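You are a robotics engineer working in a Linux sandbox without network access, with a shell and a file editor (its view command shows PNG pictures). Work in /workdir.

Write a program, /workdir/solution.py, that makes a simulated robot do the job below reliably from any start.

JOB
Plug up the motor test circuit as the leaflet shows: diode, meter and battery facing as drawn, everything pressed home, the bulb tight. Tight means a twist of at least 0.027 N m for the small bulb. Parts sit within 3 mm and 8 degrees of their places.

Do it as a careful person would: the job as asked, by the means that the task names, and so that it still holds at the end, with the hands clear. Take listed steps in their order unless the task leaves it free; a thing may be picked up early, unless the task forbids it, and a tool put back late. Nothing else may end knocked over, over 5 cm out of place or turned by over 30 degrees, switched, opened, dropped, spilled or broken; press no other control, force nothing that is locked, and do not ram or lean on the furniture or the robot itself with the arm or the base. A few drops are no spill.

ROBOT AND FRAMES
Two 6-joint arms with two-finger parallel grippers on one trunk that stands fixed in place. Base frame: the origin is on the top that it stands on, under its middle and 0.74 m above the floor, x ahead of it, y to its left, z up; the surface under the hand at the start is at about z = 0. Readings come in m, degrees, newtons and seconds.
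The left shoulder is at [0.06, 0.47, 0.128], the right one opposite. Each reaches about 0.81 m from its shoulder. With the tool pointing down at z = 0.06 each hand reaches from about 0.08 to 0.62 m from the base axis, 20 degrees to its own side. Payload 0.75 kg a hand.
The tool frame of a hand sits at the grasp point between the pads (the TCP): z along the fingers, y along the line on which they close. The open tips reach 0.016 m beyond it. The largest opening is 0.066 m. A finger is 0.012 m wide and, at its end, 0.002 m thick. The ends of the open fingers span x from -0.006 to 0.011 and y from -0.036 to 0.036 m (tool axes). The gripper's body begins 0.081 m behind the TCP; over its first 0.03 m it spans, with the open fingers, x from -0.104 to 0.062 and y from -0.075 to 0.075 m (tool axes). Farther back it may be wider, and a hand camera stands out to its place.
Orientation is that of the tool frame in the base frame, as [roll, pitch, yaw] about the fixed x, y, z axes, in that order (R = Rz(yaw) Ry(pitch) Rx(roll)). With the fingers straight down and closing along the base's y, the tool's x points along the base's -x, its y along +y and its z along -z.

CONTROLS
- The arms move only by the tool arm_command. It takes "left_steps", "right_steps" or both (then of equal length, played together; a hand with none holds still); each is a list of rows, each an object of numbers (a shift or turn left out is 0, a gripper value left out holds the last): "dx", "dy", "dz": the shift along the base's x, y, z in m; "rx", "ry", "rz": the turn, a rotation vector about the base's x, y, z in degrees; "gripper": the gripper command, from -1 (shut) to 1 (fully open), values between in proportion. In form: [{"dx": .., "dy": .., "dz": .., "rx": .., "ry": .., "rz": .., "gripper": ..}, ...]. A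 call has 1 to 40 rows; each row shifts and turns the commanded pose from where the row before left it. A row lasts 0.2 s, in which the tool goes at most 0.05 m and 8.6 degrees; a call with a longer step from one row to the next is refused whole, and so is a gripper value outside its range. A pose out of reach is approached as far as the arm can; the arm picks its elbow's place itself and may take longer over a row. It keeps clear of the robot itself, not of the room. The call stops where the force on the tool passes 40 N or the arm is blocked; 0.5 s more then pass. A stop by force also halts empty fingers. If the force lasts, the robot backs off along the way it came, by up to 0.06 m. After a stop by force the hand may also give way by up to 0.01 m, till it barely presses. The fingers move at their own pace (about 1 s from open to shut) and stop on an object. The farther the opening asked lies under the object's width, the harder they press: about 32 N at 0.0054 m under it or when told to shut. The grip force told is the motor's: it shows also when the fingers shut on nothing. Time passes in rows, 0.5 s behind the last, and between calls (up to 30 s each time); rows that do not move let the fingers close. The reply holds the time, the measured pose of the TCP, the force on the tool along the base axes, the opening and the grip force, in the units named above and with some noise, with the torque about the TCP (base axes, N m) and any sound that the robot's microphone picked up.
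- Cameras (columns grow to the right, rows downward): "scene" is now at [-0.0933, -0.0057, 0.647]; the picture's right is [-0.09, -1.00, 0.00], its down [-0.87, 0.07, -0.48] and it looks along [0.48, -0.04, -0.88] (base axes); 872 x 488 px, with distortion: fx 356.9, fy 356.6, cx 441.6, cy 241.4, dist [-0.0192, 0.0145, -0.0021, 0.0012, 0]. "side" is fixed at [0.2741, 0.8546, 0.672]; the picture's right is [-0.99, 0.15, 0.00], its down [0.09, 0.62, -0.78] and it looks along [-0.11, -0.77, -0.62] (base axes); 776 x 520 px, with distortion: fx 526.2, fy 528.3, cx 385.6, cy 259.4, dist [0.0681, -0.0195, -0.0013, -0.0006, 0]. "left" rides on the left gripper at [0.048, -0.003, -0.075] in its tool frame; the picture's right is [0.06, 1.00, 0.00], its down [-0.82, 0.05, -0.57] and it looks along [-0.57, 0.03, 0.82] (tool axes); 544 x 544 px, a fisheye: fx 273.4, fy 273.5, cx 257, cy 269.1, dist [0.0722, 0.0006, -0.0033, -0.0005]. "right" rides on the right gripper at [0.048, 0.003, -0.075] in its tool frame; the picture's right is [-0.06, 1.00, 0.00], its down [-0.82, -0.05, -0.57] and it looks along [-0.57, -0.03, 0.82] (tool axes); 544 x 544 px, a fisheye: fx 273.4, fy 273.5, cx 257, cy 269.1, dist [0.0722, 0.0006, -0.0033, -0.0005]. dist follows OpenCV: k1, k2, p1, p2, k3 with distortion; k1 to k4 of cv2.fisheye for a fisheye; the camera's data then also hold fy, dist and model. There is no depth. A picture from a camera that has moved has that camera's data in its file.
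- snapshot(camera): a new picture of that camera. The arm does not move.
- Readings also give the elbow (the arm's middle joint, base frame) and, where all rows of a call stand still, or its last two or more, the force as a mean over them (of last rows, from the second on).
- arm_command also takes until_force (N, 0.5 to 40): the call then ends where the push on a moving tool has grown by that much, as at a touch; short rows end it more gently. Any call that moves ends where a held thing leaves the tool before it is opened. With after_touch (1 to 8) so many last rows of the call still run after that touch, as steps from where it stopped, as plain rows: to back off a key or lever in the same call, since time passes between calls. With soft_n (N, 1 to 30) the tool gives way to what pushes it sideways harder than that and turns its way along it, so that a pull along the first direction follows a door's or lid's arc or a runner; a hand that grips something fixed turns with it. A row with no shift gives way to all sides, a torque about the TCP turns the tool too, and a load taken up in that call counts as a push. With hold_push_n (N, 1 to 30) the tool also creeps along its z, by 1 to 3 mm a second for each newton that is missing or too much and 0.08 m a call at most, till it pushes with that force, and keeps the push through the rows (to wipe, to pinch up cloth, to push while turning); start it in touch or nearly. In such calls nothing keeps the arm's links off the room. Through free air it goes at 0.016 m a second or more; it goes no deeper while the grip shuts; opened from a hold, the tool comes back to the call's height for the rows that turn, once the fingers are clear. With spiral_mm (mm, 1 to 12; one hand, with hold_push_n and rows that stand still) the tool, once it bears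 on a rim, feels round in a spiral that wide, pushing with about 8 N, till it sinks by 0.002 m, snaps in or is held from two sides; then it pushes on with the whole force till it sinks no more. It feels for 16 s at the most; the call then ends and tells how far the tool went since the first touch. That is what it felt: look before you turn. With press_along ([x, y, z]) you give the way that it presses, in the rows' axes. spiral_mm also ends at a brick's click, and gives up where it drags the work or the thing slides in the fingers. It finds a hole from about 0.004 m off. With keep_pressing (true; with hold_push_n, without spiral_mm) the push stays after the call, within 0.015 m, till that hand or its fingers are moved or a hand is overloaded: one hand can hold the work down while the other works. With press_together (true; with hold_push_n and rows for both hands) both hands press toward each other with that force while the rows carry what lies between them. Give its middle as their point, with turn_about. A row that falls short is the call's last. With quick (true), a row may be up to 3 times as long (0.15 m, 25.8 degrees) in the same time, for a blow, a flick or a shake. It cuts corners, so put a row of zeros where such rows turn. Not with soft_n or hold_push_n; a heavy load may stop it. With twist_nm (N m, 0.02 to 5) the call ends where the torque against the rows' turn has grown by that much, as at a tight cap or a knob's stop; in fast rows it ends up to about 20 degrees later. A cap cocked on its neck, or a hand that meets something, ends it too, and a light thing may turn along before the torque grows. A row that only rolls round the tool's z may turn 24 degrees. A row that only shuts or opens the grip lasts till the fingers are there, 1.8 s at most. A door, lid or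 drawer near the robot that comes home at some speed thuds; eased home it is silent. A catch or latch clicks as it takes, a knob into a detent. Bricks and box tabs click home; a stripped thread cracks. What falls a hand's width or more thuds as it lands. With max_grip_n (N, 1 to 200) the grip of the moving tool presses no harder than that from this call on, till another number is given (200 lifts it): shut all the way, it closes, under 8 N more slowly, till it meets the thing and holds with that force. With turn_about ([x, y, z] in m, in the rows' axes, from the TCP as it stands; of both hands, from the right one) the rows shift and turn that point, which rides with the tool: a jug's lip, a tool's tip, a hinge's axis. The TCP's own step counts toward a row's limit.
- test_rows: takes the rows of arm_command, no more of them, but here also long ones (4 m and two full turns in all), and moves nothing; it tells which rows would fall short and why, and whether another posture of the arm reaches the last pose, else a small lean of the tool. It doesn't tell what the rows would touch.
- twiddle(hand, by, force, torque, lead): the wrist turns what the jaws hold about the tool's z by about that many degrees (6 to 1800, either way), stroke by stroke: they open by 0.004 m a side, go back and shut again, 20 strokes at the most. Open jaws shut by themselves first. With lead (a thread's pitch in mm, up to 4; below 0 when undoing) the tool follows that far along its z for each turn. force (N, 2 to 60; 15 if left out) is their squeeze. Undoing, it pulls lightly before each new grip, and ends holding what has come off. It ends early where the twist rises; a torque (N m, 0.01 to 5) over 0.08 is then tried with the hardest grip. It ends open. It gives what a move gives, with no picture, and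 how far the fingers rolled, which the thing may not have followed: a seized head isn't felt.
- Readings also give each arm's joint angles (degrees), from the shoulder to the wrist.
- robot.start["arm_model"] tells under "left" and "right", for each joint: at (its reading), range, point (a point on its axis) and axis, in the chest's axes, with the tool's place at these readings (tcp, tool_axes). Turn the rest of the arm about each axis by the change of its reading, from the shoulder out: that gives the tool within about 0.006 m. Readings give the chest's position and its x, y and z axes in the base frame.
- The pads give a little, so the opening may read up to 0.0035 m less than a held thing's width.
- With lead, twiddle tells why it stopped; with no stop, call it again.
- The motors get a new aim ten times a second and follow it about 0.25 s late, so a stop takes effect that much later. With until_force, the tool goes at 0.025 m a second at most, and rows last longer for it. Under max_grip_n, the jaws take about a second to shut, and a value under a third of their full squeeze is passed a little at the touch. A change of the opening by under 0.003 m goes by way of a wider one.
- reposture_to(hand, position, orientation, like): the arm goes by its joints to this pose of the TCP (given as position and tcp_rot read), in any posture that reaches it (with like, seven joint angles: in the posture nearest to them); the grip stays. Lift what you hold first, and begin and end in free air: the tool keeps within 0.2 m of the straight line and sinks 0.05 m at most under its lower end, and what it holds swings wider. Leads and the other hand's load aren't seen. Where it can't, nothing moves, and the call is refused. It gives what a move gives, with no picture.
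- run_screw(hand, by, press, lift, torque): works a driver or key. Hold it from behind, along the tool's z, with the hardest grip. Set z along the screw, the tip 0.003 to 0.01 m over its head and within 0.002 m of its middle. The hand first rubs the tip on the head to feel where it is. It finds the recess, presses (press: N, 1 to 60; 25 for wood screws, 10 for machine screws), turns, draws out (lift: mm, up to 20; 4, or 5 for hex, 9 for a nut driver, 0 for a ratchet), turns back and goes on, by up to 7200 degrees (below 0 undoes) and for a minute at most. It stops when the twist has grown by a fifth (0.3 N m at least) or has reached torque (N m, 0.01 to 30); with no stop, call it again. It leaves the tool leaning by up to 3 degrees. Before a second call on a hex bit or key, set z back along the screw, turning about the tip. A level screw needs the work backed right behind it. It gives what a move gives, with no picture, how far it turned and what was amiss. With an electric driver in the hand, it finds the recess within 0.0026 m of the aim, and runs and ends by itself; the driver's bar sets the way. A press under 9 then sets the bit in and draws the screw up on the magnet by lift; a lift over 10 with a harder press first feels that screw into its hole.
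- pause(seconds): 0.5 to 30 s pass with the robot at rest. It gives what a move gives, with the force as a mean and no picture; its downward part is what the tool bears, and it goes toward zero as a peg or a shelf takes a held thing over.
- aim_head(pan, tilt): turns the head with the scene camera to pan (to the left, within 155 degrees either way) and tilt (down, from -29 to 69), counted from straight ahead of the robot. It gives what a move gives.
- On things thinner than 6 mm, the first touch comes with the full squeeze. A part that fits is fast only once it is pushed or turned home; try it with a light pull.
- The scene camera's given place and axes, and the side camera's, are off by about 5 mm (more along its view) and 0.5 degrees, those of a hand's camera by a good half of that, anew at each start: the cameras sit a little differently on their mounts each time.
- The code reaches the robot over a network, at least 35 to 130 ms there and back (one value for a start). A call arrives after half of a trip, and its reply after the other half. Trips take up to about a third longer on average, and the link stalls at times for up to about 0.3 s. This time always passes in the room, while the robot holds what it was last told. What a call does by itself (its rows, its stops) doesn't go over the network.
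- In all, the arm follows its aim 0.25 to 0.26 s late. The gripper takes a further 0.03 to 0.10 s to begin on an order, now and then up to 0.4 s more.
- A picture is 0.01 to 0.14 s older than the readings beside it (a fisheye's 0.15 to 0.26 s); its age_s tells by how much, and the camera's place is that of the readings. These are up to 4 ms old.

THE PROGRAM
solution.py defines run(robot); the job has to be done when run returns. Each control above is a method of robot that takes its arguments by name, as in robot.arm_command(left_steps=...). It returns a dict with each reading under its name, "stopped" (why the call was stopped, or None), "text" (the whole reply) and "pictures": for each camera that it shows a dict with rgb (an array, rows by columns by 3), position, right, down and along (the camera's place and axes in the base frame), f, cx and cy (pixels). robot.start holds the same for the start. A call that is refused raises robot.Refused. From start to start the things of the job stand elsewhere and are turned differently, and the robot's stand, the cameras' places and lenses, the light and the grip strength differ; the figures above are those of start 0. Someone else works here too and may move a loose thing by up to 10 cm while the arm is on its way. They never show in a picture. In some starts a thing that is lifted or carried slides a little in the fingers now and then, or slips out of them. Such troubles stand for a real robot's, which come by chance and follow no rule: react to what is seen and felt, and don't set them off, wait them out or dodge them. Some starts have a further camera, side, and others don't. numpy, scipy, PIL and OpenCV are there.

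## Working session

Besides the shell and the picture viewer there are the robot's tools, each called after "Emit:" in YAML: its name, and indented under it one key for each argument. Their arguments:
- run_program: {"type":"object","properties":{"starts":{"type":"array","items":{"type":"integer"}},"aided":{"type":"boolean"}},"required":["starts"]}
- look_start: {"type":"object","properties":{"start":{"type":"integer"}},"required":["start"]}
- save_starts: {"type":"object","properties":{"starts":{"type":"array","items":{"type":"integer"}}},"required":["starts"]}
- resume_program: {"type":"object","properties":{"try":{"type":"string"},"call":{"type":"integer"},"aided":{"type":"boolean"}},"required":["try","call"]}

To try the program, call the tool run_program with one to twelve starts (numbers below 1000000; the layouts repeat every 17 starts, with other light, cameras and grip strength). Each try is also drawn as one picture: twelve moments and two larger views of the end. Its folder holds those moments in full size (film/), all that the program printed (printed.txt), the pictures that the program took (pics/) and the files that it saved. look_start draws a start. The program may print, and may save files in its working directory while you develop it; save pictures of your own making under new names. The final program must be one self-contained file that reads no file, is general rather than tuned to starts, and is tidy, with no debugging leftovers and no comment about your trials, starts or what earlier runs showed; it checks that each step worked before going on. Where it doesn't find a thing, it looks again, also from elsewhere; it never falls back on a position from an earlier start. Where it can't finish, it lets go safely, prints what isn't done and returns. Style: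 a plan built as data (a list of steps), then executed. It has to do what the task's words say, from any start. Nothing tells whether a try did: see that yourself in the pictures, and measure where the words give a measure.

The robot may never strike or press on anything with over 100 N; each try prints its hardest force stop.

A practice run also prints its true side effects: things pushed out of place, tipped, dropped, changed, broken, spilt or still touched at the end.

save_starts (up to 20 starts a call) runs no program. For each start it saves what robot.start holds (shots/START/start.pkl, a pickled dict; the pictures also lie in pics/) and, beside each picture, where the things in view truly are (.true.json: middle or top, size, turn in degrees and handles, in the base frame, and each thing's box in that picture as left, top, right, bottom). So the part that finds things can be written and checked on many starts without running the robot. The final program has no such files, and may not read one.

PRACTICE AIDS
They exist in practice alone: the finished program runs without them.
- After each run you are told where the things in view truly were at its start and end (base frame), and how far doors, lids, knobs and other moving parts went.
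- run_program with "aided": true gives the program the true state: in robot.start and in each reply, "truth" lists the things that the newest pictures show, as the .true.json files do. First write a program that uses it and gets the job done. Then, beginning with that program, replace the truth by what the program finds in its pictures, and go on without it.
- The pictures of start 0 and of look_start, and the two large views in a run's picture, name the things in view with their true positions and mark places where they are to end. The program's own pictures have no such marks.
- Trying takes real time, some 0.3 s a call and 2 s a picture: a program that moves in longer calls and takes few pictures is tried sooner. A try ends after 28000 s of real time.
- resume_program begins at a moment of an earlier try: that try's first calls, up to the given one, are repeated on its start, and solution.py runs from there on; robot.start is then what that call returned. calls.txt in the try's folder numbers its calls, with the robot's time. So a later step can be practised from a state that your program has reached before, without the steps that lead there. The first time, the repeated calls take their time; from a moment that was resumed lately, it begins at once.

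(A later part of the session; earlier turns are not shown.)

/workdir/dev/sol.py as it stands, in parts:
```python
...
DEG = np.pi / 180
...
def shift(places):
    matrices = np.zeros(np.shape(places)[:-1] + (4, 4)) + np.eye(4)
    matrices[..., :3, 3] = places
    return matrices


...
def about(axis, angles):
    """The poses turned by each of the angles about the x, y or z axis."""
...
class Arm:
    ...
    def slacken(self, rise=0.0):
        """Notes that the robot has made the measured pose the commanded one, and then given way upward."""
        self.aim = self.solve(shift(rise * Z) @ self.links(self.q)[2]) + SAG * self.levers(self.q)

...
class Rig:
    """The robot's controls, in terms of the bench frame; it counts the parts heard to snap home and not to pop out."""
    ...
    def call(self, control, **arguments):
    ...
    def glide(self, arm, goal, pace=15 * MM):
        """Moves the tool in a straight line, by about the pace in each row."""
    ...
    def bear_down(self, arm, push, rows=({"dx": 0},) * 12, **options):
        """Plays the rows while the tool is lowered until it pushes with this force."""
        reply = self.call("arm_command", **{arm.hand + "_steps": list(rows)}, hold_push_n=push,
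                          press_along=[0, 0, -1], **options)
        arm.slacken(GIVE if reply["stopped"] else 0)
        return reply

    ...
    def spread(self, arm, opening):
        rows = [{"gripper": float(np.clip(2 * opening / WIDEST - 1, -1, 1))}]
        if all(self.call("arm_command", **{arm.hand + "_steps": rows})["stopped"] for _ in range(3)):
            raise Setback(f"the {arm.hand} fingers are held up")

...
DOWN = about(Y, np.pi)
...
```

```bash
cd /workdir/dev && cat src/30_parts.py src/35_hand.py src/70_grasp.py
```

```text
# ---------------------------------------------------------------- the parts

@dataclass(eq=False)
class Kind:
    """A sort of part.  Its origin is in the middle of the face on which it sits, z up.

    The squeeze is the grip that it bears, and the give how far the fingers may shut past its measure.
    """
    name: str
    body: Body
    core: np.ndarray
    symmetry: int = 2
    squeeze: float = 200
    give: float = 4.5 * MM

    @property
    def colour(self):
        return self.body.pieces[0].colour

    @property
    def chief_colours(self):
        return {"meter": ("teal", "white"), "battery": ("orange", "label")}.get(self.name, (self.colour,))

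    @property
    def reach(self):
        return np.linalg.norm(self.body.corners - self.core, axis=1).max()

    @property
    def girth(self):
        """The mean size of the first and chief piece."""
        return max(np.ptp(self.body.pieces[0].rings, axis=(0, 1)).mean(), self.body.radius * 0.7)

    @cached_property
    def attitudes(self):
        """Rotations that cover all ways in which the part can lie."""
        spins = np.arange(0, 360 / self.symmetry, 18) if self.symmetry else [0]
        return np.array([axes_from(d, Z) @ turn(spin * DEG * Z) for d in sphere(130) for spin in spins])

    @cached_property
    def resting(self):
        """The rotations in which the part can lie on a level surface."""
        ups = [X, Z, -Z]
        if self.symmetry:
            hull = ConvexHull(self.body.corners)
            a, b, c = hull.points[hull.simplices].transpose(1, 0, 2)
            areas = np.linalg.norm(np.cross(b - a, c - a), axis=1) / 2
            ups += [-X, Y, -Y]
            for i in np.argsort(-areas):
                up = -hull.equations[i, :3]
                if areas[i] > 150 * MM ** 2 and abs(up[0]) < 0.1 and np.max(np.array(ups) @ up) < np.cos(4 * DEG):
                    ups.append(up)
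        return np.array([turn(yaw * DEG * Z) @ axes_from(up, np.roll(up, 1) + 0.1).T
                         for up in ups for yaw in range(0, 360, 10 if self.symmetry or up[0] else 360)])


def plug(name, length, width, height, colour, *more, symmetry=2, core=None):
    pins = [lathe([(0.7, -13.8), (1.75, -11), (1.75, 0)], "steel", x=x, sides=10) for x in (-9.5, 9.5)]
    body = Body(box(length, width, 0, height, colour, bevel=0.8), *pins, *more)
    return Kind(name, body, (core or height / 2) * MM * Z, symmetry)


def blade(bearing):
    around = np.arange(14) * 2 * np.pi / 14
    outline = np.c_[18.9 + 15.5 * np.cos(around), 12.1 * np.sin(around) * (1 + 0.1 * np.cos(around))]
    return moved(prism(outline, -0.4, 0.4, "lime"), about(Z, bearing * DEG) @ shift(3.75 * MM * Z) @ about(X, 20 * DEG))


LINK = plug("link", 32, 14, 22, "black", mark(rectangle(26, 1.4), 22))
DIODE = plug("diode", 36, 20, 22, "blue", mark(rectangle(9, 1.8, x=-10.5), 22),
             mark([(-6, -6.5), (5, 0), (-6, 6.5)], 22), mark(rectangle(2.6, 13, x=6.3), 22),
             mark(rectangle(7.4, 1.8, x=11.3), 22), symmetry=1)
RESISTOR = plug("resistor", 36, 20, 22, "purple", mark(rectangle(16, 8), 22),
                mark(rectangle(7, 1.8, x=-11.5), 22), mark(rectangle(7, 1.8, x=11.5), 22))
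FUSE = plug("fuse", 36, 20, 22, "green", mark(rectangle(30, 1.8), 22),
            *[mark(rectangle(16, 1.4, y=y), 22) for y in (-3.6, 3.6)],
            *[mark(rectangle(1.4, 5.8, x=x), 22) for x in (-7.3, 7.3)])
METER = plug("meter", 46, 34, 24, "teal", mark(rectangle(40.5, 21, y=3.7), 24), symmetry=1)
HOLDER = plug("bulb holder", 36, 20, 14, "white", lathe([(7, 14), (7, 26)], "brass"))
CONTROL = plug("speed control", 36, 30, 20, "yellow", lathe([(3, 20), (3, 29), (1.8, 32)], "steel", sides=12))
MOTOR = plug("motor", 38, 34, 14, "red", lathe([(14, 14), (14, 52)], "steel", sides=24),
             lathe([(5, 52), (5, 54)], "steel", sides=12), lathe([(1, 54), (1, 66)], "steel", sides=8))
BATTERY = plug("battery", 56, 30, 12, "orange", box(45, 26, 12, 29, "label", x=-1.5, bevel=1.0),
               mark(rectangle(12.6, 24.6, x=-17.1), 29, "black"), mark(rectangle(2.4, 24.6, x=19.2), 29, "black"),
               lathe([(5.6, 29), (5.6, 29.1)], "cream", x=11.5, y=-4.2),
               *[box(3.4, 7, 17, 24, "steel", x=22.7, y=y) for y in (-6.3, 6.3)], symmetry=1, core=13)
BULB = Kind("bulb", Body(lathe([(7.5, 0), (7.7, 9), (6.6, 14.5), (3.2, 19)], "cream", sides=20),
                         lathe([(3, -9), (4.2, -7.5), (4.2, 0)], "steel", sides=12)), 9 * MM * Z, 0, 18)
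KNOB = Kind("knob", Body(lathe([(10.9, 0), (10.9, 13), (9.9, 15)], "black", sides=24),
                         lathe([(7.7, 15), (7.7, 15.1)], "steel", sides=24)), 7.5 * MM * Z, 0)
PROPELLER = Kind("propeller", Body(lathe([(6, 0), (6, 6), (5, 8.5), (3.5, 10.5)], "lime"), *map(blade, (0, 120, 240))),
                 5 * MM * Z, 3, give=12 * MM)
# From the easiest to tell apart to the hardest.
KINDS = [METER, CONTROL, RESISTOR, BATTERY, MOTOR, PROPELLER, FUSE, DIODE, HOLDER, BULB, LINK, KNOB]
# Where both fingertips can press on a part: how far apart, and how high up.
SHOULDERS = {LINK: (14, 22), DIODE: (16, 22), RESISTOR: (16, 22), FUSE: (16, 22), METER: (22, 24), HOLDER: (24, 14),
             CONTROL: (24, 20), MOTOR: (17, 52), BATTERY: (22, 29), KNOB: (8, 15), PROPELLER: (0, 10.5)}

# ---------------------------------------------------------------- the bench

BOARD_TOP = 36 * MM
SOCKETS = lattice([56, 0, -56], [108, 36, -36, -108], [36]).reshape(3, 4, 3) * MM
BLOCKS = lattice([90, 20, -50], [-320, -230, 230, 320], [28]) * MM
FIXTURE = Body(box(290, 740, -20, 12, x=-13), box(180, 300, 0, 36), box(192, 84, 0, 26), box(60, 314, 0, 26),
               *[box(22, 40, 0, z, x=x, y=y) for x, y, z in BLOCKS / MM],
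               lathe([(11, 0), (11, 26)], x=-120, y=230, sides=8), box(3000, 3000, -100, 0))
WALL = -660 * MM
# The leaflet on its stand, a keep-out bank for whatever lies on either side of it, and the wall on the right.
BACKDROP = Body(stack((rectangle(215, 430, x=272), 0), (rectangle(55, 430, x=345), 275)),
                stack((rectangle(270, 1300, x=365), 0), (rectangle(240, 1300, x=380), 110)),
                box(3000, 400, 0, 2000, y=WALL / MM - 200))
# The camera's pole and the feet of the arms, in the robot's base frame.
STANDS = Body(lathe([(55, 0), (55, 25)], sides=8), lathe([(25, 0), (25, 700)], sides=8),
              *[lathe([(r, 0), (r, top)], x=60, y=y, sides=8) for y in (-470, 470) for r, top in ((110, 8), (72, 165))])


# ---------------------------------------------------------------- the hands

WIDEST = 66 * MM
TIP = np.array([2.75, 0, 16]) * MM
TIP_WIDTH = 11.5 * MM


def finger(side):
    """A finger in the tool's frame, with the hand shut: a wedge that grows from its tip."""
    sections = ((-45, -10, 23, 24), (16, -3, 8.5, 2))
    wedge = stack(*[(rectangle(high - low, thick, (low + high) / 2, side * thick / 2), z)
                    for z, low, high, thick in sections])
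    return Body(wedge, box(46, 26, -81, -42, x=11, y=side * 13), spacing=4 * MM)


FINGERS = {side: finger(side) for side in (-1, 1)}
PALM = Body(box(70, 150, -125, -78, x=5), box(106, 56, -135, -78, x=-53), box(34, 36, -110, -65, x=47),
            box(90, 90, -235, -125), spacing=14 * MM)
LIMB = Body(box(70, 70, 40, 335), spacing=35 * MM)


def finger_solid(opening):
    return joined([body.at(shift(side * opening / 2 * Y)) for side, body in FINGERS.items()])


def hand_solid(opening):
    return joined([finger_solid(opening), PALM])


def finger_cloud(opening):
    return np.vstack([body.cloud + side * opening / 2 * Y for side, body in FINGERS.items()])


def hand_cloud(opening):
    return np.vstack([finger_cloud(opening), PALM.cloud])


# ---------------------------------------------------------------- grasps and routes

PAD = lattice(np.arange(-8, 18.1, 1.0), [0], np.arange(-10, 15.6, 1.5)) * MM
PAD_DEPTH = -np.max((PAD + 0.2 * MM * Y) @ FINGERS[1].normals[:6].T - FINGERS[1].levels[:6], 1, initial=-1,
                    where=np.abs(FINGERS[1].normals[:6, 1]) < 0.5)
PAD, PAD_DEPTH = PAD[PAD_DEPTH > 0], PAD_DEPTH[PAD_DEPTH > 0]
PASS_COST = 2.0
PASS_GAPE = 5 * MM
LEAST_SPLAY = 55 * DEG


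@dataclass(eq=False)
class Grasp:
    """The tool's pose in the part's frame, the width held, the middle of the contact and a cost."""
    tool: np.ndarray
    width: float
    contact: np.ndarray
    cost: float = 0.0


@dataclass(eq=False)
class Hold:
    """An arm's grasp on a part in a given pose, and how far each finger opens from the part there."""
    arm: Arm
    grasp: Grasp
    place: np.ndarray
    gape: float = PASS_GAPE
    cost: float = 0.0

    @property
    def tool(self):
        return self.place @ self.grasp.tool

    @property
    def worth(self):
        return self.cost + self.grasp.cost

    @property
    def opening(self):
        return min(self.grasp.width + 2 * self.gape, WIDEST)


def piece_grasps(kind, piece, closing):
    """The grasps that close on one piece of a part along one direction."""
    solid = Body(piece)
    width = np.ptp(solid.corners @ closing)
    sideways = np.sum(np.abs(solid.normals @ closing) > 0.99) and np.ptp(solid.corners[:, 0]) > 20 * MM
    offsets = lattice([-5, 0, 5] if sideways else [-4, 0, 4], [0], [-7.5, -5, -2.5, 0, 3]) * MM - (TIP - 6 * MM * Z)
    facing = pose(axes_from(-Z if abs(closing[2]) < 0.5 else Y, closing), solid.middle)
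    tools = products(facing, about(Y, np.arange(24) * 15 * DEG), about(Z, [0, np.pi]), shift(offsets))
    touching = np.maximum(*[solid.gaps(apply(tools, PAD + side * (width / 2 - 0.2 * MM) * Y)) for side in (-1, 1)]) < 0
    others = [Body(other).cloud[::3] for other in kind.body.pieces if other is not piece and np.ptp(other.rings[..., 2]) > MM]
    gaps = np.ones(len(tools))
    for opening in (width, width + 2 * PASS_GAPE) if others else ():
        gaps = np.minimum(gaps, finger_solid(opening).gaps(apply(inverse(tools), np.vstack(others))).min(1))
    grasps = []
    for tool, touches, gap in zip(tools, touching, gaps):
        if touches.any() and PAD_DEPTH[touches].max() > 3 * MM and gap > 1.4 * MM:
            middle = PAD[touches].mean(0)
            spread = np.linalg.norm(PAD[touches] - middle, axis=1).mean()
            cost = 2 * max(1 - PAD_DEPTH[touches].max() / (7 * MM), 0) + max(1 - spread / (5.5 * MM), 0) \
                + np.linalg.norm(apply(tool, middle) - kind.core) / (30 * MM) + 0.5 * max(1 - gap / (4 * MM), 0)
            grasps.append(Grasp(tool, width, apply(tool, middle), cost + 0.5 * abs(closing[2])))
    return grasps


def propeller_grasps():
    """Grasps from above, with one finger on the tip of a blade and the other in the notch between the other two."""
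    tip, notch = 34.4 * MM, 15 * MM
    grasps = []
    for bearing, depth, lean in itertools.product((0, 120, 240), (-1.5, 1.4), (0, -15, 15, -30, 30)):
        middle = about(Z, bearing * DEG) @ shift([(tip - notch) / 2, 0, depth * MM])
        tools = products(middle, about(Z, [np.pi / 2, -np.pi / 2]), DOWN, about(Y, lean * DEG), shift(-TIP))
        grasps += [Grasp(tool, tip + notch, middle[:3, 3] + (3.75 - depth) * MM * Z, (depth > 0) + abs(lean) / 30) for tool in tools]
    return grasps


def presses_of(kind):
    """The poses of the tool, given as grasps, in which both fingertips bear on the part's shoulders."""
    span, height = np.multiply(SHOULDERS[kind], MM)
    tools = products(shift(height * Z), about(Z, [np.pi / 2, -np.pi / 2]), DOWN, about(Y, np.arange(-2, 3) * 12 * DEG), shift(-TIP))
    return [Grasp(tool, span, height * Z) for tool in tools]


def touches_of(part):
    """The poses of the tool, given as grasps, in which the shut fingertips rest on a part as it lies."""
    top = part.core + (1 - part.solid.hits(part.core + Z, part.core[None]).min()) * Z
    tools = products(shift(top), about(Z, np.arange(12) * 30 * DEG), DOWN, about(Y, np.arange(-2, 3) * 15 * DEG), shift(-TIP))
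    return [Grasp(inverse(part.place) @ tool, 0, part.kind.core) for tool in tools]


@cache
def grasps_of(kind):
    if kind is PROPELLER:
        return propeller_grasps()
    closings = [X, Y, Z] if kind.symmetry else list(about(Z, np.arange(6) * 30 * DEG)[:, :3, 0])
    stout = [piece for piece in kind.body.pieces if np.ptp(piece.rings, axis=(0, 1)).min() > 8 * MM]
    return [grasp for piece in stout for closing in closings for grasp in piece_grasps(kind, piece, closing)]


def tightness(gaps, least, ample):
    """A cost that is nil for ample gaps, grows as they narrow and is infinite under the least."""
    return np.where(gaps < least, np.inf, 2.5 * np.clip((ample - gaps) / (ample - least), 0, 1) ** 2)


def bench_holds(arms, grasps, places, obstacles, most_lean=50 * DEG):
    """The holds, cheapest first, with which a part can be taken from or left at one of the places."""
    obstacles = obstacles.near(places[0][:3, 3], 0.25)
    close = obstacles.near(places[0][:3, 3], 0.1)
    gapes = np.array([0, 2.5, 4, 6.5]) * MM
    holds, known = [], {}

    def room(tool, width):
        """How tight it is for the hand in this pose, and how far its fingers can gape."""
        cost = tightness(obstacles.gaps(apply(tool, PALM.cloud[::3])).min(), 5 * MM, 20 * MM)
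        if np.isinf(cost) or close.gaps(apply(tool, FINGERS[1].corners + width / 2 * Y)).min() < 0:
            return np.inf, 0
        gaps = np.minimum.accumulate([close.gaps(apply(tool, finger_cloud(width + 2 * gape))).min() for gape in gapes])
        costs = tightness(gaps[1:], 1.2 * MM, 5 * MM) + [1.0, 0.3, 0]
        return cost + costs.min(), gapes[1 + costs.argmin()]

    for place in places:
        tools = place @ np.array([grasp.tool for grasp in grasps])
        upright = np.flatnonzero(-tools[:, 2, 2] > np.cos(most_lean))
        tools = tools[upright]
        strains = [np.max([arm.strain(t) for t in (tools, shift(0.04 * Z) @ tools, tools @ shift(-0.045 * Z))], 0) for arm in arms]
        for i in np.flatnonzero(np.isfinite(strains).any(0)):
            grasp, tool = grasps[upright[i]], tools[i]
            key = tuple(np.round(np.r_[tool[:3].ravel(), grasp.width], 4))
            cost, gape = known[key] = known.get(key) or room(tool, grasp.width)
            cost += 1.2 * (np.arccos(min(-tool[2, 2], 1)) / (45 * DEG)) ** 2
            holds += [Hold(arm, grasp, place, gape, cost + strain[i]) for arm, strain in zip(arms, strains)]
    return sorted((hold for hold in holds if np.isfinite(hold.cost)), key=lambda hold: hold.worth)


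def passing_costs(grasp, others):
    """How tight it is for a hand with this grasp and a hand with each of the others on the same part."""
    relative = inverse(grasp.tool) @ np.array([other.tool for other in others])
    widths = np.array([other.width for other in others])
    gaps = np.where(relative[:, 2, 2] < np.cos(LEAST_SPLAY), 1.0, -1.0)
    for width in set(widths):
        for extra, points in ((0, 9), (2 * PASS_GAPE, 2), (0, 2)):
            these = (widths == width) & (gaps > 2 * MM)
            for own, other, matrices in ((grasp.width, width, relative[these]), (width, grasp.width, inverse(relative[these]))):
                cloud = np.vstack([finger_cloud(other + extra)[::points], PALM.cloud[::3 * points]])
                found = hand_solid(own + extra).gaps(apply(matrices, cloud))
                found[:, -len(PALM.cloud[::3 * points]):] -= 4 * MM
                gaps[these] = np.minimum(gaps[these], found.min(1, initial=1))
    return tightness(gaps, 2 * MM, 7 * MM)


MEETINGS = products(shift(lattice([-0.06, -0.01], [0], [0.19, 0.25])), about(Z, np.arange(-2, 3) * 18 * DEG),
                    about(X, np.arange(-2, 3) * 18 * DEG), about(Y, np.arange(24) * 15 * DEG))


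def meeting(giver, held, taker, taken, skyline):
    """The cost and the part's pose of the best place for passing it from one grasp to the other."""
    left, right = (held, taken) if giver.hand == "left" else (taken, held)
    across = right.tool[:3, 2] - left.tool[:3, 2]
    frame = pose(axes_from(across, left.tool[:3, 2] + 0.01 * left.tool[:3, 0]), held.contact) @ about(X, np.pi / 2)
    places = MEETINGS @ inverse(frame)
    costs = np.zeros(len(places))
    for arm, grasp in ((giver, held), (taker, taken)):
        tools = places @ grasp.tool
        costs += np.maximum(arm.strain(tools), arm.strain(tools @ shift(-0.07 * Z)))
        costs += 0.25 * (1 + tools[:, 2, 2]) + 0.04 * np.abs(arm.joints_for(tools)[:, 3:]).sum(1)
    for i in np.argsort(costs)[:40]:
        tools = [places[i] @ grasp.tool @ shift(-back * Z) for grasp in (held, taken) for back in (0, 0.07)]
        if np.isfinite(costs[i]) and skyline.gaps(apply(np.array(tools), hand_cloud(WIDEST)[::4])).min() > 15 * MM:
            return costs[i], places[i]
    return np.inf, None


def varied(holds, count):
    """The cheapest of the holds, with those that are much like a cheaper one set back."""
    ups = np.array([hold.grasp.tool[2, :3] for hold in holds[:1500]])
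    widths = np.array([hold.grasp.width for hold in holds[:1500]])
    alike_ones = np.tril((ups @ ups.T > np.cos(10 * DEG)) & (np.abs(widths[:, None] - widths) < MM), -1).sum(1)
    return [holds[i] for i in np.argsort([hold.worth for hold in holds[:1500]] + 0.5 * np.sqrt(alike_ones))[:count]]


def single_passes(firsts, lasts):
    """Chains with one pass, each given as its cost, its start, the grasps taken over and its end."""
    lasts = list({hold.grasp: hold for hold in lasts[::-1]}.values())[::-1]
    for a in varied(firsts, 24):
        facing = [b for b in lasts if a.grasp.tool[:3, 2] @ b.grasp.tool[:3, 2] < np.cos(LEAST_SPLAY)][:150]
        if facing:
            costs = passing_costs(a.grasp, [b.grasp for b in facing]) + [b.worth for b in facing]
            yield from ((a.worth + PASS_COST + costs[i], a, [facing[i].grasp], facing[i]) for i in np.argsort(costs)[:2])


def double_passes(kind, firsts, lasts):
    """Chains in which the other hand holds the part while the first takes a new grasp."""
    middles = sorted(grasps_of(kind), key=lambda grasp: grasp.cost)[:700]
    firsts, lasts = varied(firsts, 6), varied(lasts, 6)
    tight = {hold: passing_costs(hold.grasp, middles) for hold in firsts + lasts}
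    for a, b in itertools.product(firsts, lasts):
        costs = tight[a] + tight[b] + [grasp.cost for grasp in middles]
        yield a.worth + b.worth + 2 * PASS_COST + costs.min(), a, [middles[costs.argmin()], b.grasp], b


def cheapest_route(kind, arms, starts, ends, skyline):
    """Holds that take a part from one of the starts to one of the ends, passing it twice at the most.

    The first is the start and the last the end; those between are where the other hand takes over.
    """
    finishes = {(hold.arm, hold.grasp): hold for hold in ends[::-1]}
    routes = [(a.worth + finishes[a.arm, a.grasp].cost, [a, finishes[a.arm, a.grasp]])
              for a in starts if (a.arm, a.grasp) in finishes] + [(np.inf, None)]
    for passes in (1, 2):
        chains, best = [], min(cost for cost, _ in routes)
        for arm in arms:
            firsts = [a for a in starts if a.arm is arm]
            lasts = [b for b in ends if (b.arm is arm) == (passes == 2)]
            if firsts and lasts and firsts[0].worth + lasts[0].worth + passes * (PASS_COST + 0.5) < best:
                chains += single_passes(firsts, lasts) if passes == 1 else double_passes(kind, firsts, lasts)
        for cost, start, grasps, end in sorted((c for c in chains if c[0] < best), key=lambda chain: chain[0])[:14]:
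            route = [start]
            for grasp in grasps:
                giver = route[-1].arm
                taker = arms[giver is arms[0]]
                more, place = meeting(giver, route[-1].grasp, taker, grasp, skyline)
                route.append(Hold(taker, grasp, place))
                cost += more
            if np.isfinite(cost):
                routes.append((cost, route + [end]))
    return min(routes, key=lambda route: route[0])
```

```bash
cd /workdir/dev && cat > x4.py <<'E'
import os,sys,importlib.util,traceback,time
def _load(name,path):
    sp=importlib.util.spec_from_file_location(name,path);m=importlib.util.module_from_spec(sp);sys.modules[name]=m;sp.loader.exec_module(m);return m
sol=_load('sol','/workdir/dev/sol.py')
from sol import *
np.set_printoptions(suppress=True,precision=1)
def run(robot):
    rig=Rig(robot);arm=rig.arms[1]
    rig.spread(arm,0)
    for lean,push,mode in((0,22,'none'),(0,22,'stop'),(20,15,'stop'),(20,2,'stop'),(0,22,'stop2'),(20,15,'stop2')):
        top=shift([.34,-.075,.08])@DOWN@about(Y,lean*DEG)
        rig.glide(arm,top);rig.glide(arm,shift(-.02*Z)@top)
        r=rig.bear_down(arm,push,[{"dx":0}]*15);a=arm.tool;t=r['time'];print(lean,push,mode,'pressed',a[:3,3]*1000,r['right_force'])
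        if mode!='none':
            r=rig.call('arm_command',right_steps=[{'dz':-.01 if mode=='stop' else -.004}],until_force=.5);print('   ',r['stopped'],[l for l in r['text'].split('\n') if 'stop' in l],'moved',(arm.tool-a)[:3,3]*1000,r['right_force'],'%.1f s'%(r['time']-t))
            arm.slacken(0)
        g=shift(.04*Z)@arm.tool;rig.glide(arm,g);print('    err',(arm.tool-g)[:3,3]*1000)
E
cp x4.py ../solution.py
```

```text
(no output)
```

Emit:
run_program:
  starts: [0]
  aided: true

```text
start 0: the program ran to its end; ended at 57 s after 30 calls; force stops 0; side effects: none; picture: runs/024_start0/film.png
truly, at the start (base frame, m): link plug middle [0.12, 0.292, 0.007], turned -149.0 degrees; current meter middle [0.223, 0.389, 0.015], turned 9.0 degrees; bulb holder middle [0.441, 0.416, 0.01], turned -153.0 degrees; link plug middle [0.426, 0.18, 0.019], turned -147.0 degrees; fuse plug middle [0.164, 0.273, 0.018], turned 84.0 degrees; battery plug middle [0.379, 0.271, 0.029], turned -12.0 degrees; diode plug middle [0.465, -0.458, 0.018], turned 93.0 degrees; link plug middle [0.189, -0.125, 0.019], turned 131.0 degrees; resistor plug middle [0.152, -0.266, 0.01], turned -154.0 degrees; motor plug middle [0.394, -0.251, 0.028], turned 22.0 degrees; link plug middle [0.205, -0.353, 0.019], turned -14.0 degrees; speed control middle [0.512, -0.376, 0.015], turned -127.0 degrees; small bulb middle [0.219, -0.01, 0.026], turned -97.0 degrees; control knob middle [0.131, 0.142, 0.008], turned -17.0 degrees; test propeller middle [0.224, -0.27, 0.027], turned -90.0 degrees; motor test board middle [0.34, 0.0, 0.024], turned -90.0 degrees
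truly, at the end (base frame, m): link plug middle [0.12, 0.292, 0.007], turned -149.0 degrees; current meter middle [0.223, 0.389, 0.015], turned 9.0 degrees; bulb holder middle [0.441, 0.416, 0.01], turned -153.0 degrees; link plug middle [0.426, 0.18, 0.019], turned -147.0 degrees; fuse plug middle [0.164, 0.273, 0.018], turned 84.0 degrees; battery plug middle [0.38, 0.271, 0.029], turned -12.0 degrees; diode plug middle [0.465, -0.458, 0.018], turned 93.0 degrees; link plug middle [0.189, -0.125, 0.019], turned 131.0 degrees; resistor plug middle [0.152, -0.266, 0.01], turned -154.0 degrees; motor plug middle [0.394, -0.251, 0.028], turned 22.0 degrees; link plug middle [0.205, -0.353, 0.019], turned -14.0 degrees; speed control middle [0.512, -0.376, 0.015], turned -127.0 degrees; small bulb middle [0.219, -0.01, 0.026], turned -97.0 degrees; control knob middle [0.131, 0.142, 0.008], turned -17.0 degrees; test propeller middle [0.224, -0.27, 0.027], turned -90.0 degrees; motor test board middle [0.341, 0.001, 0.024], turned -90.0 degrees
0 22 none pressed [341.2 -73.2  52.1] [1.1, 0.4, 25.5]
    err [ -0.2  -1.  -14.5]
0 22 stop pressed [340.9 -74.6  52.1] [-0.8, -1.7, 26.5]
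    stopped in row 1 (right hand): the force on the tool changed by as much as was asked; the commanded pose now lies on the row's line, as far along as the tool got ["stopped in row 1 (right hand): the force on the tool changed by as much as was asked; the commanded pose now lies on the row's line, as far along as the tool got"] moved [-2.4 -2.2  0.7] [-9.0, -10.5, -2.5] 0.9 s
    err [2.9 3.2 8. ]
20 15 stop pressed [341.4 -75.7  52. ] [3.6, 1.3, 19.5]
    stopped in row 1 (right hand): the force on the tool changed by as much as was asked; the commanded pose now lies on the row's line, as far along as the tool got ["stopped in row 1 (right hand): the force on the tool changed by as much as was asked; the commanded pose now lies on the row's line, as far along as the tool got"] moved [-1.  -1.6  1.4] [-10.3, -10.5, -3.2] 1.0 s
    err [3.4 2.4 8.2]
20 2 stop pressed [340.1 -75.5  51.9] [4.4, 3.9, 6.6]
    stopped in row 1 (right hand): the force on the tool changed by as much as was asked; the commanded pose now lies on the row's line, as far along as the tool got ["stopped in row 1 (right hand): the force on the tool changed by as much as was asked; the commanded pose now lies on the row's line, as far along as the tool got"] moved [0.  0.  0.1] [3.3, 3.4, 1.3] 0.9 s
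    err [ 1.8  1.4 10.2]
0 22 stop2 pressed [339.2 -75.3  52. ] [-1.0, -2.4, 26.8]
    stopped in row 1 (right hand): the force on the tool changed by as much as was asked; the commanded pose now lies on the row's line, as far along as the tool got ["stopped in row 1 (right hand): the force on the tool changed by as much as was asked; the commanded pose now lies on the row's line, as far along as the tool got"] moved [-1.2 -1.8  0.4] [-7.5, -12.0, -2.5] 0.9 s
    err [2.  2.2 7.7]
20 15 stop2 pressed [340.6 -75.5  52. ] [4.2, 2.7, 20.0]
    stopped in row 1 (right hand): the force on the tool changed by as much as was asked; the commanded pose now lies on the row's line, as far along as the tool got ["stopped in row 1 (right hand): the force on the tool changed by as much as was asked; the commanded pose now lies on the row's line, as far along as the tool got"] moved [-1.  -1.7  0.4] [-7.8, -8.2, -2.3] 1.0 s
    err [3.6 2.1 9.5]
```

```bash
cd /workdir && sed -n '/DRAG link/,/DRAGGED/p' runs/023_start30/trace.txt | cut -c1-200; sed -n '/DRAG link/,/DRAGGED/p' runs/023_start33/trace.txt | cut -c1-200; grep "search.*link" runs/023_start30/trace.txt runs/023_start33/trace.txt; grep "SETBACK\|=====" runs/022_start13/trace.txt | head -20;  grep "SETBACK\|=====" runs/022_start16/trace.txt | head -20; ls runs/023_start30/pics | tail -5
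```

```text
127 224.3 DRAG link [-172.9  376.5   12.6] 4 1.1114914948214665 starts 0 [] move [-24.7 -24.7   0. ]
128 230.7   follow left 4 q [ 37.  -9. 137.   5.  82.   7.] err [-1.7 -1.2  0.7] [ 0.2  0.1 -0.1]
129 232.5   spread left 0.0 -> 0.0 moved [-0.7  0.2 -0.8] [ 0.   0.  -0.1]
130 234.0   glide left 28 err [ 0.4  0.5 -0.9] [ 0.1 -0.1 -0.2] dq [-0.01, 0.13, 0.07, -0.19, -0.22, -0.06]
131 235.2   glide left 7 err [1.2 0.1 0.4] [0.1 0.1 0.4] dq [-0.35, 0.2, -0.26, 0.03, 0.22, 0.02]
132 236.0   glide left 5 err [0.5 0.6 0.4] [-0.3  0.   0.1] dq [-0.4, -0.19, 0.07, 0.08, -0.01, -0.41]
133 240.3   bear left 2 {} - went [-24.5 -24.6  -4.6] [-0.2 -0.1 -0.4] open 0.0 tool [-188.   347.3   33.6]
134 242.1   glide left 55 err [-0.7 -0.1 -1.1] [0.4 0.2 0.2] dq [0.17, 0.37, 0.03, 0.04, -0.04, 0.36]
135 243.7   spread left 66.0 -> 65.5 moved [0.6 0.3 1.2] [0. 0. 0.]
136 245.2   follow left 2 q [ 44. -11. 132.   7.  84.  13.] err [-0.9 -0.3  0.9] [ 0.2  0.1 -0.1]
138 249.7   follow left 3 q [ 86. -17. 137. -15.  83. 152.] err [1.  0.3 0.6] [ 0.2 -0.2 -0.1]
139 249.7  search #21 link at [-173.1  376.7   12.6] tilt 89 score 78 share 0.62 cpu 1.0
139 249.7  search #22 knob at [-179.3  375.    10.9] tilt 90 score 1 share 0.52 cpu 0.5
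139 249.7 DRAGGED [-0.2  0.2 -0. ] turn 179 starts 1 5.334535709358624
138 254.2 DRAG link [-178.3  352.1    6.8] 4 1.4683457909642226 starts 0 [] move [-32.3 -13.4   0. ]
139 262.3   follow left 2 q [ 56. -18. 142.  -5.  70.  -0.] err [-1.3  0.2  0.4] [ 0.2 -0.1 -0.2]
140 263.9   spread left 0.0 -> 0.0 moved [-0.2  0.5 -1.2] [0.1 0.1 0. ]
141 265.6   glide left 27 err [ 0.3  1.  -0.8] [ 0.2  0.2 -0.1] dq [-0.29, 0.25, 0.03, -0.0, 0.0, -0.36]
142 266.8   glide left 7 err [ 0.1 -0.2 -0.1] [-0.1  0.2 -0. ] dq [-0.19, 0.03, -0.02, 0.19, -0.02, -0.36]
143 267.6   glide left 4 err [-0.5 -0.1  0.2] [-0.2 -0.3  0. ] dq [0.21, -0.3, 0.17, -0.05, -0.16, 0.29]
144 272.0   bear left 2 {} - went [-31.3 -11.   -7. ] [ 0.9 -0.1 -0.2] open 0.0 tool [-206.7  335.1   26.8]
145 273.8   glide left 55 err [-0.5 -1.2  0. ] [-0.3 -0.1  0.3] dq [0.14, -0.09, 0.0, 0.18, -0.24, 0.36]
146 275.5   spread left 66.0 -> 66.0 moved [ 0.4 -0.6  0.7] [-0.  -0.  -0.1]
147 277.7   follow left 2 q [ 50. -11. 132.   5.  82.  21.] err [ 0.3 -0.2 -0.5] [-0.1  0.  -0. ]
149 282.3   follow left 3 q [ 91. -13. 134. -16.  83. 160.] err [-0.6  0.7  0.7] [ 0.  -0.2  0.3]
150 282.3  search #25 link at [-197.2  327.6   16. ] tilt 90 score -150 share 0.26 cpu 1.0
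150 282.3  search #26 knob at [-198.7  324.7   10.8] tilt 90 score -95 share 0.18 cpu 0.4
150 282.3  leads link 20 (-170,418):75 (106,310):75 (80,276):62 (46,222):58 (62,252):48 (-24,176):36 cpu 2.6
151 287.4   spread left 66.0 -> 66.0 moved [-0.1  0.3 -0.7] [-0.1  0.  -0.3]
152 289.7   follow left 1 q [ 63.   1. 112. -14.  52. 132.] err [ 1.  -0.3 -0.3] [-0.   0.1 -0.3]
154 292.2   follow left 1 q [ 49.  22.  82.  10.  86. 141.] err [-0.4 -0.7  1.1] [-0.3 -0.3 -0. ]
155 292.2  search #27 link at [-32.5 139.   59. ] tilt 18 score -131 share 0.42 cpu 0.9
155 292.2  search #28 knob at [-49.2 129.7  46.8] tilt 90 score -97 share 0.32 cpu 0.4
156 294.6   spread left 66.0 -> 66.0 moved [ 0.5 -0.4  0. ] [-0.  -0.  -0.1]
157 298.8   follow left 1 q [ 30. -14. 135.  -4.  83.   4.] err [-0.   1.3 -1.1] [ 0.3 -0.3 -0. ]
159 300.4   follow left 2 q [ 30. -14. 135.  -3.  83.   4.] err [-0.4  0.2 -0. ] [-0.2  0.1 -0.2]
160 300.4  search #29 link at [-173.1  429.1    7.3] tilt 90 score 69 share 0.63 cpu 1.0
160 300.4  search #30 knob at [-174.3  420.3   10.9] tilt 90 score 22 share 0.64 cpu 0.5
160 300.4 DRAGGED [ 5.2 77.1  0.5] turn 180 starts 0 []
runs/023_start30/trace.txt:107 187.6  search #11 link at [-105.1 -333.8   19.1] tilt 90 score 276 share 0.81 cpu 1.0
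runs/023_start30/trace.txt:112 195.3  search #13 link at [ -38.2 -401.2   24.8] tilt 1 score 278 share 0.91 cpu 1.0
runs/023_start30/trace.txt:117 205.2  search #15 link at [-172.9  376.5   12.6] tilt 90 score 194 share 0.77 cpu 1.2
runs/023_start30/trace.txt:122 214.2  search #17 link at [-126.7  113.2   18.8] tilt 90 score 172 share 0.65 cpu 1.0
runs/023_start30/trace.txt:127 224.3  search #19 link at [-46.  377.   14.7] tilt 85 score -0 share 0.47 cpu 1.2
runs/023_start30/trace.txt:139 249.7  search #21 link at [-173.1  376.7   12.6] tilt 89 score 78 share 0.62 cpu 1.0
runs/023_start33/trace.txt:108 203.0  search #11 link at [-89.7 368.4  19. ] tilt 90 score 233 share 0.77 cpu 1.3
runs/023_start33/trace.txt:113 211.5  search #13 link at [  19.3 -364.4   19.1] tilt 90 score 243 share 0.82 cpu 1.2
runs/023_start33/trace.txt:118 219.6  search #15 link at [-180.7 -202.1   11.2] tilt 180 score 245 share 0.82 cpu 0.9
runs/023_start33/trace.txt:123 228.7  search #17 link at [-178.3  352.1    6.8] tilt 90 score 288 share 0.80 cpu 1.4
runs/023_start33/trace.txt:128 239.2  search #19 link at [  91.4 -336.6   13.3] tilt 97 score -50 share 0.61 cpu 1.2
runs/023_start33/trace.txt:133 247.4  search #21 link at [ -8.1 279.4  23. ] tilt 180 score -65 share 0.28 cpu 1.1
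runs/023_start33/trace.txt:138 254.2  search #23 link at [  99.6 -241.8   16.9] tilt 5 score -55 share 0.50 cpu 1.2
runs/023_start33/trace.txt:150 282.3  search #25 link at [-197.2  327.6   16. ] tilt 90 score -150 share 0.26 cpu 1.0
runs/023_start33/trace.txt:155 292.2  search #27 link at [-32.5 139.   59. ] tilt 18 score -131 share 0.42 cpu 0.9
runs/023_start33/trace.txt:160 300.4  search #29 link at [-173.1  429.1    7.3] tilt 90 score 69 share 0.63 cpu 1.0
128 227.5 ===== set_in link 0 3 cpu 42 wall 457
163 282.8 ===== set_in link 1 0 cpu 44 wall 606
200 347.0 ===== set_in link 1 3 cpu 49 wall 771
220 379.8 ===== set_in link 2 2 cpu 51 wall 842
220 379.8 SETBACK there was no way to its place from where it lay
260 452.4 ===== set_in diode 0 2 cpu 57 wall 955
281 483.8 ===== set_in resistor 1 2 cpu 60 wall 1011
317 547.3 ===== set_in meter 0 0 cpu 64 wall 1133
340 587.4 ===== set_in bulb holder 1 1 cpu 66 wall 1209
358 622.8 ===== set_in bulb 1 1 cpu 69 wall 1275
377 663.8 ===== screw_tight bulb 1 1 cpu 72 wall 1367
435 787.0 ===== press_home bulb holder 1 1 cpu 73 wall 1597
444 801.3 ===== set_in speed control 2 3 cpu 73 wall 1618
465 836.9 ===== set_in fuse 2 1 cpu 76 wall 1672
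484 873.1 ===== set_in knob 2 3 cpu 78 wall 1730
502 903.8 ===== set_in motor 0 1 cpu 81 wall 1776
542 977.4 ===== set_in propeller 0 1 cpu 90 wall 1915
549 992.3 SETBACK the fingers missed it
563 1018.9 SETBACK the fingers missed it
578 1044.2 SETBACK the fingers missed it
138 230.8 ===== set_in link 0 3 cpu 47 wall 464
173 291.8 ===== set_in link 1 0 cpu 50 wall 615
196 329.5 ===== set_in link 1 3 cpu 53 wall 706
231 397.6 ===== set_in link 2 2 cpu 57 wall 861
245 425.4 SETBACK there was no way to its place from where it lay
258 451.1 SETBACK it is not where it was
266 467.4 SETBACK it is not where it was
304 526.5 ===== set_in diode 0 2 cpu 74 wall 1058
380 651.4 ===== set_in resistor 1 2 cpu 84 wall 1286
419 711.3 ===== set_in meter 0 0 cpu 88 wall 1389
440 748.1 ===== set_in bulb holder 1 1 cpu 91 wall 1468
477 802.4 ===== set_in bulb 1 1 cpu 95 wall 1563
500 840.6 ===== screw_tight bulb 1 1 cpu 99 wall 1633
547 948.5 ===== press_home bulb holder 1 1 cpu 100 wall 1793
555 966.2 ===== set_in speed control 2 3 cpu 100 wall 1815
574 1000.8 ===== set_in fuse 2 1 cpu 102 wall 1872
617 1066.3 ===== set_in knob 2 3 cpu 107 wall 1992
672 1155.5 ===== set_in motor 0 1 cpu 116 wall 2136
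711 1219.1 ===== set_in propeller 0 1 cpu 123 wall 2237
729 1261.2 SETBACK it is not in the hand as it was
363_right.png
366_right.json
366_right.png
376_right.json
376_right.png
```

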